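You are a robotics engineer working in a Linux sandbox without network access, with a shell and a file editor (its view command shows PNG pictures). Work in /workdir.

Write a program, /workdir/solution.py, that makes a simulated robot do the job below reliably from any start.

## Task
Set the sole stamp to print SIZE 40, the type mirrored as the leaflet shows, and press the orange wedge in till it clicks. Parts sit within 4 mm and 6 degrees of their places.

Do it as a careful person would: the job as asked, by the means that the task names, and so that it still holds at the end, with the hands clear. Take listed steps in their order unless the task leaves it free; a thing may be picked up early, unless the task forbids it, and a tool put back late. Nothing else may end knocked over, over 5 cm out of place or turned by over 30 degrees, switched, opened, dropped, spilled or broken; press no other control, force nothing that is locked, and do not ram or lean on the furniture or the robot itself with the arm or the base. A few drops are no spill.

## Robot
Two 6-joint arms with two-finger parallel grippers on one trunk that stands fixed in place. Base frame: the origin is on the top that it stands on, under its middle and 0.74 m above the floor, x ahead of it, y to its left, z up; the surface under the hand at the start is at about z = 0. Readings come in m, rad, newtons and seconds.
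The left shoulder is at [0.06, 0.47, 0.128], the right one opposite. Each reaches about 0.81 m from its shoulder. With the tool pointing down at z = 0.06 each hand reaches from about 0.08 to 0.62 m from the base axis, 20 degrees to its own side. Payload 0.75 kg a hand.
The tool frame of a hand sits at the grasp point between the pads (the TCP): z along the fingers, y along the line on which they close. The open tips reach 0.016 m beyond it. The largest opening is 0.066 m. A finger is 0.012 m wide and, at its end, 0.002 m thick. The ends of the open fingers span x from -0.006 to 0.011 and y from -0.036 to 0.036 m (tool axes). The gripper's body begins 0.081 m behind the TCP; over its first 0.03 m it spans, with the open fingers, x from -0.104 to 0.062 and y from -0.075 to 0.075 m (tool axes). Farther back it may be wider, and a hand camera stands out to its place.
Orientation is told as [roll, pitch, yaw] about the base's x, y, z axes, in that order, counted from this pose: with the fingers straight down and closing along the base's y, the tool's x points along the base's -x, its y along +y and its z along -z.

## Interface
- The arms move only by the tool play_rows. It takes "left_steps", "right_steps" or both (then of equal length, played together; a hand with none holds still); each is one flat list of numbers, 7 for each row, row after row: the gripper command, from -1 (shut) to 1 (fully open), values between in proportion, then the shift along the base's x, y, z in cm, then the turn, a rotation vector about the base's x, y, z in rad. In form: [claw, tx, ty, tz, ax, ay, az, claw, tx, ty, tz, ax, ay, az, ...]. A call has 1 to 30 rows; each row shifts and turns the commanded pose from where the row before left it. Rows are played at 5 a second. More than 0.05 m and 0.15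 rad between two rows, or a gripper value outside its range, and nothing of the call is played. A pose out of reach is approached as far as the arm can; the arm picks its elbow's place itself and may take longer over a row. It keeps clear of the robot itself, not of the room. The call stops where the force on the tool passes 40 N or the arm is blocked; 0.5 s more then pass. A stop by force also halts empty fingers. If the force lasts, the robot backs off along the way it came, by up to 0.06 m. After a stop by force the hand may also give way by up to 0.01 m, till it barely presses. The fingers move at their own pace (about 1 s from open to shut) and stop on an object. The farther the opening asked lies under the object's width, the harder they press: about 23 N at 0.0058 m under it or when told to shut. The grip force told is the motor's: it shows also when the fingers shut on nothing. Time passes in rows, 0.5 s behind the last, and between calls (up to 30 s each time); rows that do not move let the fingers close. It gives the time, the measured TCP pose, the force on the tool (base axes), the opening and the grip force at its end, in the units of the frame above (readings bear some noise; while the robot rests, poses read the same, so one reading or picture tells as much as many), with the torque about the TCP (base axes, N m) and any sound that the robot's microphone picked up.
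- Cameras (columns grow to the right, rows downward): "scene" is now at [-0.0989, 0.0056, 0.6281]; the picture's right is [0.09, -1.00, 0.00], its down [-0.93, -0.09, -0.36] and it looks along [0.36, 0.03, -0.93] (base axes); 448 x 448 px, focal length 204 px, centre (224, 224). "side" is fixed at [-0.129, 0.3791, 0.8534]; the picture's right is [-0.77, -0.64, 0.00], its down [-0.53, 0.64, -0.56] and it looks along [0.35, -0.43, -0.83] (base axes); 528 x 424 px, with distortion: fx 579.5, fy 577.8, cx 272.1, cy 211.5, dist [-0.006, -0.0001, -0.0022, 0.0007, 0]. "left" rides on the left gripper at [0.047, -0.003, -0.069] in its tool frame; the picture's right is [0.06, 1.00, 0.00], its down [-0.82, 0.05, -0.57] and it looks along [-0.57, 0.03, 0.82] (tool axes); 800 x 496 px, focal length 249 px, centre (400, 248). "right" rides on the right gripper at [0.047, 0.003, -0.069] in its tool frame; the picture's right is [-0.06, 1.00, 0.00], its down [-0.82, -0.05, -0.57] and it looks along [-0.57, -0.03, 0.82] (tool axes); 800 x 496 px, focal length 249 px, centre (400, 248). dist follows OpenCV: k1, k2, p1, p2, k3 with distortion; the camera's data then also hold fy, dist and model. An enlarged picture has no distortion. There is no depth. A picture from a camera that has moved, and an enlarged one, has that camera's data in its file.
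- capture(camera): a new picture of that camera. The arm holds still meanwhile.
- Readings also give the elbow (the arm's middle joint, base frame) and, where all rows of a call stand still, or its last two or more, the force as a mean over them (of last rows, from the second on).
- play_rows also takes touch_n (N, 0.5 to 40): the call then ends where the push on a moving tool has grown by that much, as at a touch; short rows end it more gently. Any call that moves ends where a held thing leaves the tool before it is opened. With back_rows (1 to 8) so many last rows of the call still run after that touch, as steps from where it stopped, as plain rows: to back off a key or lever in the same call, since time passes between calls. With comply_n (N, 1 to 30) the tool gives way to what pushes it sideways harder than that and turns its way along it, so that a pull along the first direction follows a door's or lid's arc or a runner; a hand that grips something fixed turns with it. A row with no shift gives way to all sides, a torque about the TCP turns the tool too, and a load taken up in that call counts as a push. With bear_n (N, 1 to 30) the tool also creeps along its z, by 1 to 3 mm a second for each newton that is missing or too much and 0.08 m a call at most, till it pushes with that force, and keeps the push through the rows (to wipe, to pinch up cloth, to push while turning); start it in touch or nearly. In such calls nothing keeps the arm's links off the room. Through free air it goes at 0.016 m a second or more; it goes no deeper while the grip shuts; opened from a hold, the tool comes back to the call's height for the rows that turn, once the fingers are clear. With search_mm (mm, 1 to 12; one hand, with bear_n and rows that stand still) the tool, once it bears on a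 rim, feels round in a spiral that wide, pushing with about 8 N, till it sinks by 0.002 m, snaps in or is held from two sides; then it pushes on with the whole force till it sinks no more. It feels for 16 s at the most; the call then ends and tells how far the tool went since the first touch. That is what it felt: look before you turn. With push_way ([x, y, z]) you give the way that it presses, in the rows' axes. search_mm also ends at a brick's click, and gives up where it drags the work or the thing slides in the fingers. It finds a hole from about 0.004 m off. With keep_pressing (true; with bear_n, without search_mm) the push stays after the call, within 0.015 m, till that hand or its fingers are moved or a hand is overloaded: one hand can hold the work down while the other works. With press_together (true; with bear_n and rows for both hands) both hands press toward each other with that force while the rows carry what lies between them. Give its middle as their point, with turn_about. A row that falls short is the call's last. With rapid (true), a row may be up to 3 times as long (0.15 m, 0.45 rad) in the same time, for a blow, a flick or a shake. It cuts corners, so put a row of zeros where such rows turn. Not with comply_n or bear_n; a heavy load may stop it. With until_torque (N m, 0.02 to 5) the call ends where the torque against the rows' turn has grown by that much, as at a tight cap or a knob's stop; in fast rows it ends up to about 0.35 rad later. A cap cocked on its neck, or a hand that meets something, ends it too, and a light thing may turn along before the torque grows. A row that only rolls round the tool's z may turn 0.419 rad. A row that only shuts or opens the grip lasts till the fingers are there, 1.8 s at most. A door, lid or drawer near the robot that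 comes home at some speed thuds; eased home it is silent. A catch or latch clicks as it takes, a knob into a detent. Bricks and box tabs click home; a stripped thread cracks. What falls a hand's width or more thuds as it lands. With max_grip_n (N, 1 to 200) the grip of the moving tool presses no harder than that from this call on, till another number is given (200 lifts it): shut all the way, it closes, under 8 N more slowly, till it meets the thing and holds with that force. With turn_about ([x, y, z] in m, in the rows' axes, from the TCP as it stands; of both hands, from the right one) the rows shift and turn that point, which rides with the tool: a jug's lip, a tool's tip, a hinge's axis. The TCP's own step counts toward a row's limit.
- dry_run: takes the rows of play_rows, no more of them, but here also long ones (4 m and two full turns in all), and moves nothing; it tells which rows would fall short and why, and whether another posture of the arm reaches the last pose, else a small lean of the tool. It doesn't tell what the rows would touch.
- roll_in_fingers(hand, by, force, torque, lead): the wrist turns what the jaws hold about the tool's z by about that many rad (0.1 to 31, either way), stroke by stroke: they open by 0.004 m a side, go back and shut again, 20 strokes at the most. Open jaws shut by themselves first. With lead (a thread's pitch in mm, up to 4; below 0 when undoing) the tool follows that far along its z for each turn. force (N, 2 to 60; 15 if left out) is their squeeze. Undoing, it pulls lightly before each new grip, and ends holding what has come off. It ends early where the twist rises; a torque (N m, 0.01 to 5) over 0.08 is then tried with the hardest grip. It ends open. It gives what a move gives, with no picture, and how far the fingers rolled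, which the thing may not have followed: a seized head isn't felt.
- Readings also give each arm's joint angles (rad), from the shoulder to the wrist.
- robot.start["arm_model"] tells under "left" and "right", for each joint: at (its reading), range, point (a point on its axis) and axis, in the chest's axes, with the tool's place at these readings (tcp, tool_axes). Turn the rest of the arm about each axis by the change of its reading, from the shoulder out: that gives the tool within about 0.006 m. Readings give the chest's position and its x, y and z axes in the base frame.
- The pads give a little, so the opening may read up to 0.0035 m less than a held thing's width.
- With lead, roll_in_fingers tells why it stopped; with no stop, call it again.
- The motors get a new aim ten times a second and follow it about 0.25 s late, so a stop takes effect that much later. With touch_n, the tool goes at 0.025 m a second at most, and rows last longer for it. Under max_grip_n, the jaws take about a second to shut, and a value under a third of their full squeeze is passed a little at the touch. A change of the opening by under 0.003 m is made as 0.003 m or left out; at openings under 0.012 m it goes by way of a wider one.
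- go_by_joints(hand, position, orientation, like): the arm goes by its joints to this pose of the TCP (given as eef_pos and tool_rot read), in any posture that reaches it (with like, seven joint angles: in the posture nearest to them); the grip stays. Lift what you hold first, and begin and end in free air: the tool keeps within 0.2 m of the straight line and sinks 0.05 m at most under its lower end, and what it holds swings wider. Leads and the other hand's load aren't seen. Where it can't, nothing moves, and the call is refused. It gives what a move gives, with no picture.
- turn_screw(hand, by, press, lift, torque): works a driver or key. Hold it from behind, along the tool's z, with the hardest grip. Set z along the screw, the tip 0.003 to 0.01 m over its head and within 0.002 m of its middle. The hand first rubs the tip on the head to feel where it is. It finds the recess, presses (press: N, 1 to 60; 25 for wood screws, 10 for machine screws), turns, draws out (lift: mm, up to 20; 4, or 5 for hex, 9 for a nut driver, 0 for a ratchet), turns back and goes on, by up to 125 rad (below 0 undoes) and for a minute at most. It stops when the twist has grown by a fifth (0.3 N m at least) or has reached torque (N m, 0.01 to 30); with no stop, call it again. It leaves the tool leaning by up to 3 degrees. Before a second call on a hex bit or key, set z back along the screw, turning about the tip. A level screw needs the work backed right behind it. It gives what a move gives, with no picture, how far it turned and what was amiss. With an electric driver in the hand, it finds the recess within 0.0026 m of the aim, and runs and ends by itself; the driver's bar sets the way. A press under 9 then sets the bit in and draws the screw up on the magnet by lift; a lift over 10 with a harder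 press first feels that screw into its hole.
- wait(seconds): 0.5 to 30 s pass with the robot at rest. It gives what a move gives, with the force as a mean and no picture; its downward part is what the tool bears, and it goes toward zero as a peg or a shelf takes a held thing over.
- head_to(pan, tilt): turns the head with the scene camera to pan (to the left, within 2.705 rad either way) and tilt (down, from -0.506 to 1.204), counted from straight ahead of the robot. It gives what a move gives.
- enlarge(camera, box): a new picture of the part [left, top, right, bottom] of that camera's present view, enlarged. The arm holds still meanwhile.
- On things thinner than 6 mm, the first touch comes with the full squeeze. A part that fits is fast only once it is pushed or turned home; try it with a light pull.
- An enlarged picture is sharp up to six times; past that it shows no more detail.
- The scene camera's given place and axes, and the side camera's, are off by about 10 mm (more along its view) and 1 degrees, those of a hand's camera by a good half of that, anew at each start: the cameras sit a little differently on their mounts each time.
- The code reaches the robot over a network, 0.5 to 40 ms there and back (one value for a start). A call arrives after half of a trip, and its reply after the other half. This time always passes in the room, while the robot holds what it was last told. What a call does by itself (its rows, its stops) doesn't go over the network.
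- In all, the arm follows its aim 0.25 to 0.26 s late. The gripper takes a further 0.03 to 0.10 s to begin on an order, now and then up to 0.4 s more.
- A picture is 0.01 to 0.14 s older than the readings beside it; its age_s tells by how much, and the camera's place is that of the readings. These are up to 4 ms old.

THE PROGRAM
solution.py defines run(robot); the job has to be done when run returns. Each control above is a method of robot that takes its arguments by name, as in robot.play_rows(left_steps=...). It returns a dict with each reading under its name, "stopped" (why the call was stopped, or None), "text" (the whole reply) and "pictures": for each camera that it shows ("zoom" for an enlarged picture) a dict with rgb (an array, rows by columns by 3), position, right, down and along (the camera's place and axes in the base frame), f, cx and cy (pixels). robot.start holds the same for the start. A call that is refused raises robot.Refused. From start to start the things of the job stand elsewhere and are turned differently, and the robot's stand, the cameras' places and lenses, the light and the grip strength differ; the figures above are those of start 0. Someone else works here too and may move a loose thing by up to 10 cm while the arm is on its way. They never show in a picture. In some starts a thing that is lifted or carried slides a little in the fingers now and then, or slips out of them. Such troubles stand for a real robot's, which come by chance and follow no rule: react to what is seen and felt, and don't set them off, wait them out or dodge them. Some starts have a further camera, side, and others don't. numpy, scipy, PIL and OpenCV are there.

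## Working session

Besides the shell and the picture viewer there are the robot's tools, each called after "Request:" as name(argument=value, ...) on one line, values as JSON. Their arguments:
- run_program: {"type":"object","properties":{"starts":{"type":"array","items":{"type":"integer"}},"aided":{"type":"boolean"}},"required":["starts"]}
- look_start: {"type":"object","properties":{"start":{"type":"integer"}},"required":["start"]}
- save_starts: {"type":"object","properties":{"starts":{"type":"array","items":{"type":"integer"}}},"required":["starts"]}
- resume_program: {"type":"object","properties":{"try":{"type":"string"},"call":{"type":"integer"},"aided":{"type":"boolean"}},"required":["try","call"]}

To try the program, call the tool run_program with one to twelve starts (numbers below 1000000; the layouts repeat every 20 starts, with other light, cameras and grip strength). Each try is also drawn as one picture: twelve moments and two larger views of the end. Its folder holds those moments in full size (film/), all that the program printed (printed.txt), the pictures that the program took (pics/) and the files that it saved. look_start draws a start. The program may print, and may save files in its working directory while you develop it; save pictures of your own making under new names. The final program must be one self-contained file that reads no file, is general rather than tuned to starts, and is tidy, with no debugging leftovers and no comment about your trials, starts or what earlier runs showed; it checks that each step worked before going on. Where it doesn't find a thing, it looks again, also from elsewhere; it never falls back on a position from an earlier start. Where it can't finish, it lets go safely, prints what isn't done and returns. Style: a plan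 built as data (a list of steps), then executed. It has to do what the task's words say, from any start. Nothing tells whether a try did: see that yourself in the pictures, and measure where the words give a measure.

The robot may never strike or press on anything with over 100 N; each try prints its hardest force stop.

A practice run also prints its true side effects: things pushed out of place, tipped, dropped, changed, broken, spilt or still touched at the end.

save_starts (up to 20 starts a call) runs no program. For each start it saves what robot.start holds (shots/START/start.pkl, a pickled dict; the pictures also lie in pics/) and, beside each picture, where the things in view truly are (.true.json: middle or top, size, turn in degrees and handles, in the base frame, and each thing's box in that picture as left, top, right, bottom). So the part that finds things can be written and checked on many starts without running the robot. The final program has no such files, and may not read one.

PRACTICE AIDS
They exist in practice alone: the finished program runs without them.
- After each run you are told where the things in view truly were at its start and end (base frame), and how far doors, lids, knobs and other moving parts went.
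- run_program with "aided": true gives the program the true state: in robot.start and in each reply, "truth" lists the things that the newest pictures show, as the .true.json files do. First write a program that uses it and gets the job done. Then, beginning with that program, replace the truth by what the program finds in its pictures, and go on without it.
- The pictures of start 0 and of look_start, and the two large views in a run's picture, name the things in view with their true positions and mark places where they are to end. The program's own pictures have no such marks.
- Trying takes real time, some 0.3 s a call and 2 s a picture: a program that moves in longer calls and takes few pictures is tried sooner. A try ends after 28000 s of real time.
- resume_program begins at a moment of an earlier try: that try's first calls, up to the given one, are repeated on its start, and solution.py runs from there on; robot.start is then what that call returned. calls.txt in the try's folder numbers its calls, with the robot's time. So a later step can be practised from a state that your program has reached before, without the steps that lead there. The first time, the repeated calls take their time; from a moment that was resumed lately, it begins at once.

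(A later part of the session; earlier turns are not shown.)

```bash
cd /workdir && cat src/h_planner.py src/i_looking.py
```

```text
# ---------------------------------------------------------------- planning grips and ways

CRUISE = 62 * MM
LEAST_ROOM, GOOD_ROOM = 1.5 * MM, 5 * MM
ENTRY_GAP, SEAT_LIFT, PAD_GIVE = 4 * MM, 1.5 * MM, 1.5 * MM


@dataclass
class Grip:
    """A way to hold a part. Its cost counts against the room that it leaves, in the same unit."""

    arm: Arm
    hold: np.ndarray
    width: float
    opening: float
    cost: float
    new_up: np.ndarray
    target: np.ndarray = None
    into_slot: bool = False


def raised(T, load=None, height=CRUISE):
    """A tool pose lifted till the fingertips and their load are at least this high."""
    low = apply(T, FINGERTIP)[2] if load is None else lowest(load[0], T @ inv(load[1]))
    return shifted(T, Z * max(height - low, 0))


def hand_bodies(arm, q, gap, lift=0.0):
    fore, T = arm.frames(q + arm.misreading(q, arm.errors))
    swept = [(solid, F, 0.0) for solid, F in finger_solids(T, gap)] + [(solid, T, 5 * MM) for solid in HAND_BODY]
    return [Placed(FOREARM, fore, 5 * MM)] + [
        Placed(solid, F, margin, shifted(F, lift * Z) if lift else None) for solid, F, margin in swept]


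def room(arm, obstacles, T, gaps, load=None, spare=0.05):
    """The room that a hand has at T and on its way up from there; below zero if it cannot be there."""
    above = raised(T, load)
    q = arm.joints(T, spare)
    if q is None or arm.joints(above, spare / 2) is None:
        return -1.0
    least = GOOD_ROOM
    for gap in gaps:
        least = obstacles.clearance(hand_bodies(arm, q, gap, above[2, 3] - T[2, 3]), least)
    return least


def route(arm, obstacles, goal, load=None):
    """Joint readings that lead up from where the arm is, over everything, and down to the goal."""
    def clear(q):
        bodies = hand_bodies(arm, q, arm.gap)
        if load:
            bodies.append(Placed(load[0], arm.tool(q) @ inv(load[1])))
        return obstacles.clearance(bodies, 8 * MM) >= 8 * MM or min(norm(q - ends[0]), norm(q - ends[1])) < 0.05

    home = arm.joints(arm.home)
    for detour, height in itertools.product(range(4), CRUISE + np.array([0, 0.015, 0.04, 0.08, 0.14])):
        top = raised(goal, load, height)
        up, down = arm.line(arm.T, raised(arm.T, load, height), 12 * MM), arm.line(top, goal, 12 * MM)
        if up is None or down is None or arm.joints(top, -0.04) is None:
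            continue
        start, end = ends = up[-1], arm.joints(top, -0.04)
        vias = ([], [np.r_[start[:3], end[3:]]], [np.r_[end[:3], start[3:]]],
                [np.r_[home[:5], start[5]], np.r_[home[:5], end[5]]])[detour]
        over = [q for a, b in itertools.pairwise([start, *vias, end]) for q in arm.swing(a, b)]
        if all(map(clear, over)):
            return up + over + down
    raise Trouble(f"no free way for the {arm.side} arm")


def hold_at(up, closing, pitch, tip):
    """The tool's pose in a part's frame, its fingertips at tip and pitched about the closing line."""
    R = rot(closing * pitch) @ np.column_stack([np.cross(up, closing), closing, -up])
    return pose(R, tip - R @ FINGERTIP)


def quarters_to_stand(up):
    return int(round(1 - up[2]))


def place_of(name):
    """Where the middle of a part belongs along the slot when the row is tight."""
    before = sum(PARTS[other].size[0] for other in ROW[:ROW.index(name)])
    return before + PARTS[name].size[0] / 2 - HOLDER.slot[0]


def free_span(world, piece):
    """The stretch of the slot that is left for a piece behind those that come before it."""
    earlier = ROW[:ROW.index(piece.model.name)]
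    low, high = -HOLDER.slot[0], HOLDER.slot[0]
    for other in world.in_slot():
        along = apply(world.in_holder(other), other.model.corners)[:, 0]
        if other.model.name in earlier:
            low = max(low, along.mean() + other.model.size[0] / 2)
        elif other is not piece:
            high = min(high, along.min())
    return low, high


class Planner:
    """Finds the next grip for one piece: straight into the slot, or first to a better place or side."""

    def __init__(self, world, arms, piece):
        self.world, self.arms, self.piece, self.part = world, arms, piece, piece.model
        self.obstacles = world.obstacles(without=piece)
        self.least = LEAST_ROOM
        self.seats = list(self.slot_grips())

    def next_grip(self):
        for self.least, moves in itertools.product((LEAST_ROOM, -1 * MM), range(1, 5)):
            grip = self.first_of(moves, self.piece.T, self.least)
            if grip:
                return grip
        raise Trouble(f"no way to grip the {self.part.name}")

    def first_of(self, moves, T, least):
        """The first of so many grips that bring the part from T into the slot."""
        up = upward(T)
        if moves == 1:
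            return self.best(self.seats, T, least) if up[2] > 0 else None
        groups = [[grip for grip in group if quarters_to_stand(grip.new_up) <= moves - 2]
                  for group in self.moving_grips(up)]
        grips = sorted(filter(None, (self.best(group, T, least) for group in groups)), key=lambda grip: grip.cost)
        tries = itertools.islice(self.set_downs(grips, T, moves == 2), 150 if moves == 2 else 8)
        return next((grip for grip in tries if self.first_of(moves - 1, grip.target, 0.6 * GOOD_ROOM)), None)

    def best(self, grips, T, least):
        """The grip that suits a part at T best, with the lack of room added to its cost."""
        chosen = None
        for grip in sorted(grips, key=lambda grip: grip.cost):
            if chosen and grip.cost >= chosen.cost:
                break
            free = room(grip.arm, self.obstacles, T @ grip.hold, (grip.opening, grip.width), (self.part, grip.hold))
            if free >= least and (chosen is None or grip.cost + GOOD_ROOM - free < chosen.cost):
                chosen = replace(grip, cost=grip.cost + GOOD_ROOM - free)
        return chosen

    def with_openings(self, arm, hold, cost, new_up):
        width = abs(hold[:3, 1]) @ self.part.size
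        return [Grip(arm, hold, width, width + 2 * beside, cost + extra, new_up)
                for beside, extra in ((7 * MM, 0), (4 * MM, 1.5 * MM))]

    def slot_grips(self):
        """All grips by which the upright part can be lowered into the slot and slid against its neighbour."""
        size = self.part.size
        low, high = free_span(self.world, self.piece)
        depth = min(size[2] - HOLDER.slot[2] - 3 * MM, 10 * MM)
        for arm, spin, sign, pitch in itertools.product(
                self.arms, (0, np.pi)[:1 + self.part.two_way], (1, -1), np.array([0, 10, -10, 20, -20, 30, -30])):
            seat = self.world.holder.T @ level_pose(low + size[0] / 2, 0, size[2] / 2 - HOLDER.slot[2], spin)
            entry = shifted(seat, self.world.holder.T[:3, 0] * np.clip(high - low - size[0], 0, ENTRY_GAP))
            for aside in np.arange(0, size[0] / 2 - 0.4 * MM, 1 * MM):
                hold = hold_at(Z, sign * Y, pitch * DEG, np.array([aside * np.cos(spin), 0, size[2] / 2 - depth]))
                if room(arm, self.obstacles, shifted(seat, SEAT_LIFT * Z) @ hold, [size[1] - 2 * PAD_GIVE]) < 1 * MM:
                    continue
                if room(arm, self.obstacles, entry @ hold, [size[1] + 8 * MM], (self.part, hold)) > 0:
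                    cost = abs(pitch) / 10 * MM + 0.2 * aside + strain(arm, entry @ hold)
                    yield from (replace(grip, target=seat, into_slot=True)
                                for grip in self.with_openings(arm, hold, cost, Z))
                break

    def moving_grips(self, up):
        """Groups of like grips that carry the part as it lies or give it a quarter turn toward standing."""
        high = abs(up) @ self.part.size
        sides = [sign * axis for axis in np.eye(3) if not axis @ up for sign in (1, -1)]
        for arm, closing in itertools.product(self.arms, sides):
            ahead = np.cross(up, closing)
            long = abs(ahead) @ self.part.size
            middle = self.part.taper / 2 * Z * (1 - abs(up))
            for pitch in (0, 15, -15, 30, -30, 38, 44, -46, -52):
                new_up = up if abs(pitch) <= 30 else -np.sign(pitch) * ahead
                if new_up is up:
                    depth = min(10 * MM, high - 4.5 * MM)
                    tips = [(depth, 0, 0), (max(depth - 4 * MM, 4 * MM), 0, 2 * MM),
                            (depth, long / 2 - 5 * MM, 1 * MM), (depth, 5 * MM - long / 2, 1 * MM)]
                elif quarters_to_stand(new_up) < quarters_to_stand(up):
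                    depth, out = min(high / 2, high - 7 * MM), (new_up @ ahead) * max(long / 2 - 8 * MM, 0)
                    tips = [(depth, 0, 0), (depth, out, 0.5 * MM), (max(depth - 3 * MM, 3 * MM), out, 1.5 * MM)]
                else:
                    continue
                awkward = abs(pitch) / 15 * MM if new_up is up else (pitch != 38) * 0.7 * MM
                yield [grip for depth, aside, cost in tips for grip in self.with_openings(
                    arm, hold_at(up, closing, pitch * DEG, up * (high / 2 - depth) + ahead * aside
                                 + (aside == 0) * middle * abs(ahead)), cost + awkward + 2 * MM * abs(closing[2]), new_up)]

    def spots(self, T):
        """Level places with free space round them, those near T and the slot first."""
        places = np.mgrid[0.08:0.5:0.012, -0.42:0.42:0.012, 0:1].reshape(3, -1).T
        places[:, 2] = self.world.floor(places)
        fine = places[:, 2] <= BOARD.height
        for way in (rot(Z * a) @ X for a in np.arange(0, 360, 30) * DEG):
            fine &= self.world.floor(places + 0.024 * way) == places[:, 2]
            fine &= self.world.floor(places + 0.04 * way) <= BOARD.height
        for other in self.world.pieces:
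            fine &= (np.linalg.norm(places[:, :2] - other.T[:2, 3], axis=1) > 0.05) | (other is self.piece)
        places = places[fine]
        costs = sum(weight * np.linalg.norm(places[:, :2] - near[:2, 3], axis=1)
                    for weight, near in ((1, T), (0.5, self.world.holder.T)))
        kept = []
        for place in places[np.argsort(costs)]:
            if all(norm(place - other) > 0.03 for other in kept):
                kept.append(place)
                yield place

    def set_downs(self, grips, T, last):
        """The grips, each with a pose on a free spot to which it can bring the part."""
        inserters = {grip.arm for grip in self.seats} if last else self.arms
        for place in self.spots(T) if grips else ():
            if not any(norm(place[:2] - arm.shoulder[:2]) < 0.63 for arm in inserters):
                continue
            for yaw in np.array([0, 30, -30, 60, -60, 90, -90, 120, -120, 150, -150, 180]) * DEG:
                for grip in grips:
                    R = rot(Z * yaw) @ turn_onto(T[:3, :3] @ grip.new_up, Z) @ T[:3, :3]
                    target = pose(R, place + Z * (abs(grip.new_up) @ self.part.size) / 2)
                    if self.can_set_down(grip, target):
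                        yield replace(grip, target=target)
                        break

    def can_set_down(self, grip, target):
        free = room(grip.arm, self.obstacles, target @ grip.hold, [grip.opening], (self.part, grip.hold), 0.12)
        tip_height = lowest(FINGERS[1][0], target @ grip.hold) - lowest(self.part, target)
        return free >= min(0.8 * GOOD_ROOM, tip_height - 0.1 * MM) > 0 and (
            self.obstacles.clearance([Placed(self.part, shifted(target, 5 * MM * Z))]) > 4 * MM)


def strain(arm, T):
    """A cost for postures near full stretch, in which the arm places its tool less well."""
    return max(0.9 - arm.nominal_joints(T)[2], 0) * 3 * MM


def pressing_hold(world, arms, piece):
    """The arm, and the tool's pose in a piece's frame, with which the shut fingers best push on its top."""
    obstacles = world.obstacles(without=piece)
    for pitch in np.array([0, 8, -8, 15, -15]) * DEG:
        holds = [(arm, hold_at(Z, closing, pitch, piece.model.high * Z)) for arm in arms for closing in (Y, -Y, X, -X)]
        holds = [(arm, hold) for arm, hold in holds if room(arm, obstacles, piece.T @ hold, [0.0]) > 3 * MM]
        if holds:
            return min(holds, key=lambda item: norm(item[0].joints(piece.T @ item[1]) - item[0].q))
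    raise Trouble(f"no hand can press on the {piece.model.name}")


def viewpoint(arm, obstacles, point, bearing, elevation, distance):
    """The tool pose from which the hand's camera sees a point from that side, if the arm can go there."""
    toward = rot(Z * bearing) @ X
    eye = point + distance * (np.cos(elevation) * toward + np.sin(elevation) * Z)
    for pitch in np.array([0, -20, 15]) * DEG:
        R = rot(Z * (bearing + np.pi)) @ FINGERS_DOWN @ turn(1, pitch)
        T = raised(pose(R, eye - R @ arm.nominal_mount[:3, 3]))
        if room(arm, obstacles, T, [arm.WIDEST], spare=0.12) >= GOOD_ROOM:
            return T
    return None


# ---------------------------------------------------------------- looking

WORK_MIDDLE = np.array([0.36, 0, 0])
WIDE_VIEW, NEAR_VIEW = 0.62, 0.21
FINGER_VIEW_GAP = 43 * MM


class Observer:
    """Keeps the picture of the world up to date, moving the arms to look where that is needed."""

    def __init__(self, robot):
        self.robot = robot
        self.arms = [Arm(robot, side) for side in ("left", "right")]
        self.world = World()
        self.head = None

    @staticmethod
    def parked(arm):
        return norm(difference(arm.T, arm.home)) < 0.15

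    def park(self, arm):
        if not self.parked(arm):
            home = arm.swing(arm.q, arm.joints(arm.home))
            arm.follow(route(arm, self.world.obstacles(), arm.home) if self.world.leaflet else home)

    def travel(self, arm, goal, piece=None, hold=None):
        for other in self.arms:
            if other is not arm:
                self.park(other)
        arm.follow(route(arm, self.world.obstacles(without=piece), goal, piece and (piece.model, hold)))

    def overview(self):
        """A wide shot with the arms out of the way, and the fits of the leaflet, holders and boards in it."""
        for arm in self.arms:
            self.park(arm)
        self.head = self.head or Head(self.robot)
        shot = self.head.look(WORK_MIDDLE, WIDE_VIEW)
        leaflet, masks = find_leaflet(shot), hues(shot)
        if leaflet.support < 0.6:
            raise Trouble("the leaflet is not in view")
        beside = ~shot.silhouette(LEAFLET.solids, leaflet.T)
        return (shot, leaflet, find_slabs(shot, HOLDER, masks["grey"] & beside, (0.17, 0.07))[:1],
                find_slabs(shot, BOARD, masks["brown"] & beside, (0.18, 0.17)))

    def calibrate(self):
        """Look at the fingers, the holder and the boards from several sides to learn the robot's errors."""
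        world, calibration = self.world, Calibration()
        world.doubt = World.UNCALIBRATED
        for arm in self.arms:
            arm.errors = np.zeros_like(arm.errors)
        shot, leaflet, holders, boards = self.overview()
        if not holders:
            raise Trouble("the holder is not in view")
        world.leaflet, world.holder = Thing(LEAFLET, on_table(LEAFLET, leaflet.T)), Thing(HOLDER, holders[0].T)
        world.boards = [Thing(BOARD, fit.T) for fit in boards]
        for thing, fit in zip((world.holder, *world.boards), holders + boards):
            calibration.add(self.head, thing, shot, fit)
        calibration.solve()
        for arm in self.arms:
            self.sight_fingers(arm, calibration)
            nearest = sorted(world.boards, key=lambda board: norm(board.T[:3, 3] - arm.shoulder))[:1]
            views = [(thing, T) for thing in (*nearest, world.holder) for T in self.views_round(arm, thing)]
            if sum(self.sight_landmark(arm, thing, T, calibration) for thing, T in views) < 3:
                raise Trouble(f"the {arm.side} camera saw too few landmarks")
        world.doubt = 0.0

    def calibrated(self):
        return not self.world.doubt

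    def sight_fingers(self, arm, calibration):
        arm.open_to(FINGER_VIEW_GAP)
        shot = arm.look(apply(arm.T, 6 * MM * Z), 3.0)
        shot.covers = []
        fit = locate(shot, Fingers(arm.gap), arm.T, stiffness(0.012, 1.5 * DEG), 0.015, zoom=0.12, keep=5)
        arm.opening = arm.WIDEST
        if fit.support < 0.5:
            raise Trouble(f"the {arm.side} fingers were not made out")
        calibration.add(arm, None, shot, fit)
        calibration.solve()

    def views_round(self, arm, thing):
        """Up to three tool poses, far apart in their roll, from which to look at a landmark."""
        obstacles = self.world.obstacles()
        views = [viewpoint(arm, obstacles, thing.T[:3, 3], bearing, 68 * DEG, 0.24)
                 for bearing in np.arange(0, 360, 20) * DEG]
        views = sorted((T for T in views if T is not None), key=lambda T: arm.joints(T)[5])
        views = [T for T in views if abs(arm.joints(T)[5]) < 2.3]
        views = [views[k] for k in sorted({0, len(views) // 2, len(views) - 1})] if views else []
        return views if thing is self.world.holder else views[::2][::-1]

    def sight_landmark(self, arm, thing, T, calibration):
        self.travel(arm, T)
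        shot = arm.look(thing.T[:3, 3], 1.7)
        fit = locate(shot, thing.model, thing.T, stiffness(0.03, 4 * DEG), 0.04, 6 * DEG, 0.08, keep=4)
        if fit.support < 0.55 or fit.seen < 0.5:
            return False
        calibration.add(arm, thing, shot, fit)
        if calibration.solve() > 8:
            raise Trouble("the views of the landmarks disagree")
        return True

    def survey(self):
        """Bring the landmarks up to date, forget the pieces that have gone and read the new ones."""
        world = self.world
        shot, leaflet, holders, boards = self.overview()
        world.leaflet.T = on_table(LEAFLET, leaflet.T)
        for fit in holders:
            if norm(difference(on_table(HOLDER, fit.T), world.holder.T) * (1, 1, 0, 0, 0, 0.1)) > 4 * MM:
                world.move_holder(on_table(HOLDER, fit.T))
        for board in world.boards:
            for fit in sorted(boards, key=lambda fit: norm(fit.T[:2, 3] - board.T[:2, 3]))[:1]:
                if 4 * MM < norm(fit.T[:2, 3] - board.T[:2, 3]) < 0.15:
                    board.T = on_table(BOARD, fit.T)
        masks = piece_masks(shot, WORK_MIDDLE)
        world.pieces = [piece for piece in world.pieces if seems_there(shot, masks, piece)]
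        points = np.array([point for _, _, point in self.blobs(shot, 0)]).reshape(-1, 3)
        while len(points):
            first = points[np.argmin(points[:, 1])]
            near = np.abs(points - first - (0, 0.09, 0))[:, 1] < 0.1
            near &= points[:, 0] < points[near, 0].min() + 0.22
            self.scan(self.head.look((points[near].min(axis=0) + points[near].max(axis=0)) / 2, NEAR_VIEW))
            points = points[~near]

    def blobs(self, shot, border):
        """The kind, votes and place of each blob that no known thing accounts for, as the reading goes on."""
        world = self.world
        middle = shot.on_level(shot.size / 2, 0)
        masks = piece_masks(shot, middle)
        masks["brass"] &= ~shot.silhouette([HOLDER.strip], world.holder.T, 2 * MM)
        masks["grey"] = specks(masks["grey"] & ~shot.silhouette(HOLDER.solids, world.holder.T, 3 * MM),
                               (45 * MM * shot.scale_at(middle)) ** 2)
        screens = [(solid, world.leaflet.T, 0.01) for solid in LEAFLET.solids]
        for kind, mask in masks.items():
            passed = np.zeros(mask.shape, np.uint8)
            while kind == "brass" or not world.piece(KINDS[kind][0].name):
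                known = np.zeros_like(mask)
                for piece in world.pieces:
                    known |= shot.silhouette([piece.model], piece.T, 2 * MM)
                point = thickest(shot, mask & ~known & (passed == 0))
                if point is None:
                    break
                pixel, scale = shot.project(point), shot.scale_at(point)
                cv2.circle(passed, [int(v) for v in pixel], int(11 * MM * scale) + 1, 1, -1)
                if (-0.1 < point[0] < 0.6 and abs(point[1]) < 0.58 and shot.inside(pixel, border * scale)
                        and shot.shows(point[None], screens)[0]):
                    yield kind, np.where(known, 0, 2 * mask - 1).astype(np.float32), point

    def scan(self, shot):
        """Add the pieces that a shot shows and that are not known yet."""
        for kind, votes, point in self.blobs(shot, 18 * MM):
            others = self.world.covers(Thing(KINDS[kind][0], pose(p=point)))
            readings = read_blob(shot, kind, votes, point, self.world.floor, others)
            if readings and readings[0].score > (0.6 if kind == "grey" else 0.35):
                self.world.pieces.append(Piece(readings))
        self.world.name_pieces()

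    def search(self, name):
        """Look over the table, with the head's camera and then with the hands', till a part shows up."""
        self.survey()
        places = [np.array([x, y, 0]) for y in (0.1, -0.1, 0.3, -0.3, 0.5, -0.5) for x in (0.36, 0.14)]
        for place in places:
            if not self.world.piece(name):
                self.scan(self.head.look(place, NEAR_VIEW))
        for place, bearings in itertools.product(places, ((0, 60, -60, 120), (180, -120, 90, -90))):
            view = None if self.world.piece(name) else self.find_view(place, np.array(bearings) * DEG, 65 * DEG, 0.25)
            if view:
                self.travel(*view)
                self.scan(view[0].look(place, 1.5))
        if not self.world.piece(name):
            raise Trouble(f"the {name} is nowhere to be seen")

    def find_view(self, point, bearings, elevation, distance):
        """An arm and a tool pose from which its camera sees a point from the first bearing that can be had."""
        obstacles = self.world.obstacles()
        for bearing, arm in itertools.product(bearings, sorted(self.arms, key=lambda arm: norm(arm.shoulder - point))):
            T = viewpoint(arm, obstacles, point, bearing, elevation, distance)
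            if T is not None:
                return arm, T
        return None

    def inspect(self, piece):
        """Take a close look at a doubtful piece; a type that lies is looked in the face."""
        lying = not upward(piece.T)[2]
        face = np.arctan2(piece.T[1, 2], piece.T[0, 2]) if lying else heading(piece.T)
        bearings = face + (np.array([0, 25, -25, 50, -50, 180, 140, -140, 90, -90]) + 20 * piece.looks) * DEG
        piece.looks += 1
        elevation, distance = (48 * DEG, 0.17) if lying and len(piece.model.strokes) else (62 * DEG, 0.15)
        view = self.find_view(piece.T[:3, 3], bearings, elevation, distance)
        if view:
            view[0].opening = Arm.WIDEST
            self.travel(*view)
            self.examine(view[0], piece)

    def refit_holder(self, shot, load=()):
        """Take the holder's pose as this shot has it, so that what the hand does next agrees with the shot."""
        holder = self.world.holder
        fit = locate(shot, HOLDER, holder.T, stiffness((0.01, 0.01, 3 * MM), (0.5 * DEG, 0.5 * DEG, 3 * DEG)),
                     0.012, 0, 0, self.world.covers(holder) + list(load))
        if fit.support < 0.5:
            raise Trouble("the holder is not where it was")
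        self.world.move_holder(fit.T)

    def examine(self, arm, piece):
        """Read a piece, and refit its neighbours, from where the hand is."""
        world = self.world
        shot = arm.look(piece.T[:3, 3], 1.8 if world.at_holder(piece) else 2.5)
        if world.at_holder(piece):
            self.refit_holder(shot)
        self.reread(shot, piece)
        for other in world.pieces:
            if other is not piece and norm(other.T[:3, 3] - piece.T[:3, 3]) < 0.06:
                fit = refine(shot, other.model, other.T, rest_prior(), (14, 9, 5, 3, 2), world.covers(other))
                if fit.support > 0.6 and fit.seen > 0.35:
                    other.move_to(fit.T)
        self.scan(shot)

    def reread(self, shot, piece):
        """Read a piece anew near where it is thought to be; if it is not there, forget it."""
        world, kind = self.world, kind_of(piece.model)
        others, prior = world.covers(piece), rest_prior(12 * DEG if lean(piece.T) > 5 * DEG else 1.5 * DEG)
        fit = locate(shot, piece.model, piece.T, prior, (5 if world.at_holder(piece) else 12) * MM, 8 * DEG, 0, others)
        readings = read_box(shot, kind, piece.model.size, fit.T, prior, others) if fit.support > 0.3 else []
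        if not readings or readings[0].score < 0.5:
            votes = 2 * piece_masks(shot, piece.T[:3, 3])[kind].astype(np.float32) - 1
            for solid, T, _ in others:
                votes[shot.silhouette([solid], T) & isinstance(solid, Part)] = 0
            readings += read_blob(shot, kind, votes, piece.T[:3, 3], world.floor, others)
        if max((reading.score for reading in readings), default=0) < 0.3:
            world.pieces.remove(piece)
            raise Trouble(f"the {piece.model.name} is not where it was")
        piece.take_readings(readings)

    def refit_load(self, shot, arm, piece, hold):
        """The hold as a shot shows it; a piece can slide and swivel only between the pads."""
        axes = np.kron(np.eye(2), arm.T[:3, :3].T)
        prior = stiffness((4 * MM, 0.6 * MM, 3 * MM), (1 * DEG, 8 * DEG, 1 * DEG)) @ axes
        best = Fit(arm.T @ inv(hold))
        for swivel in np.array([0, 15, -15, 30, -30, 50, -50]) * DEG:
            pivot = arm.T @ pose(p=FINGERTIP)
            start = pivot @ pose(turn(1, swivel)) @ inv(pivot) @ arm.T @ inv(hold)
            best = max(best, locate(shot, piece.model, start, prior, 6 * MM, 0, 0), key=lambda fit: fit.support)
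            if best.support > 0.65:
                break
        if best.support < 0.4:
            raise Trouble(f"the {piece.model.name} was not made out between the fingers")
        return inv(best.T) @ arm.T
```

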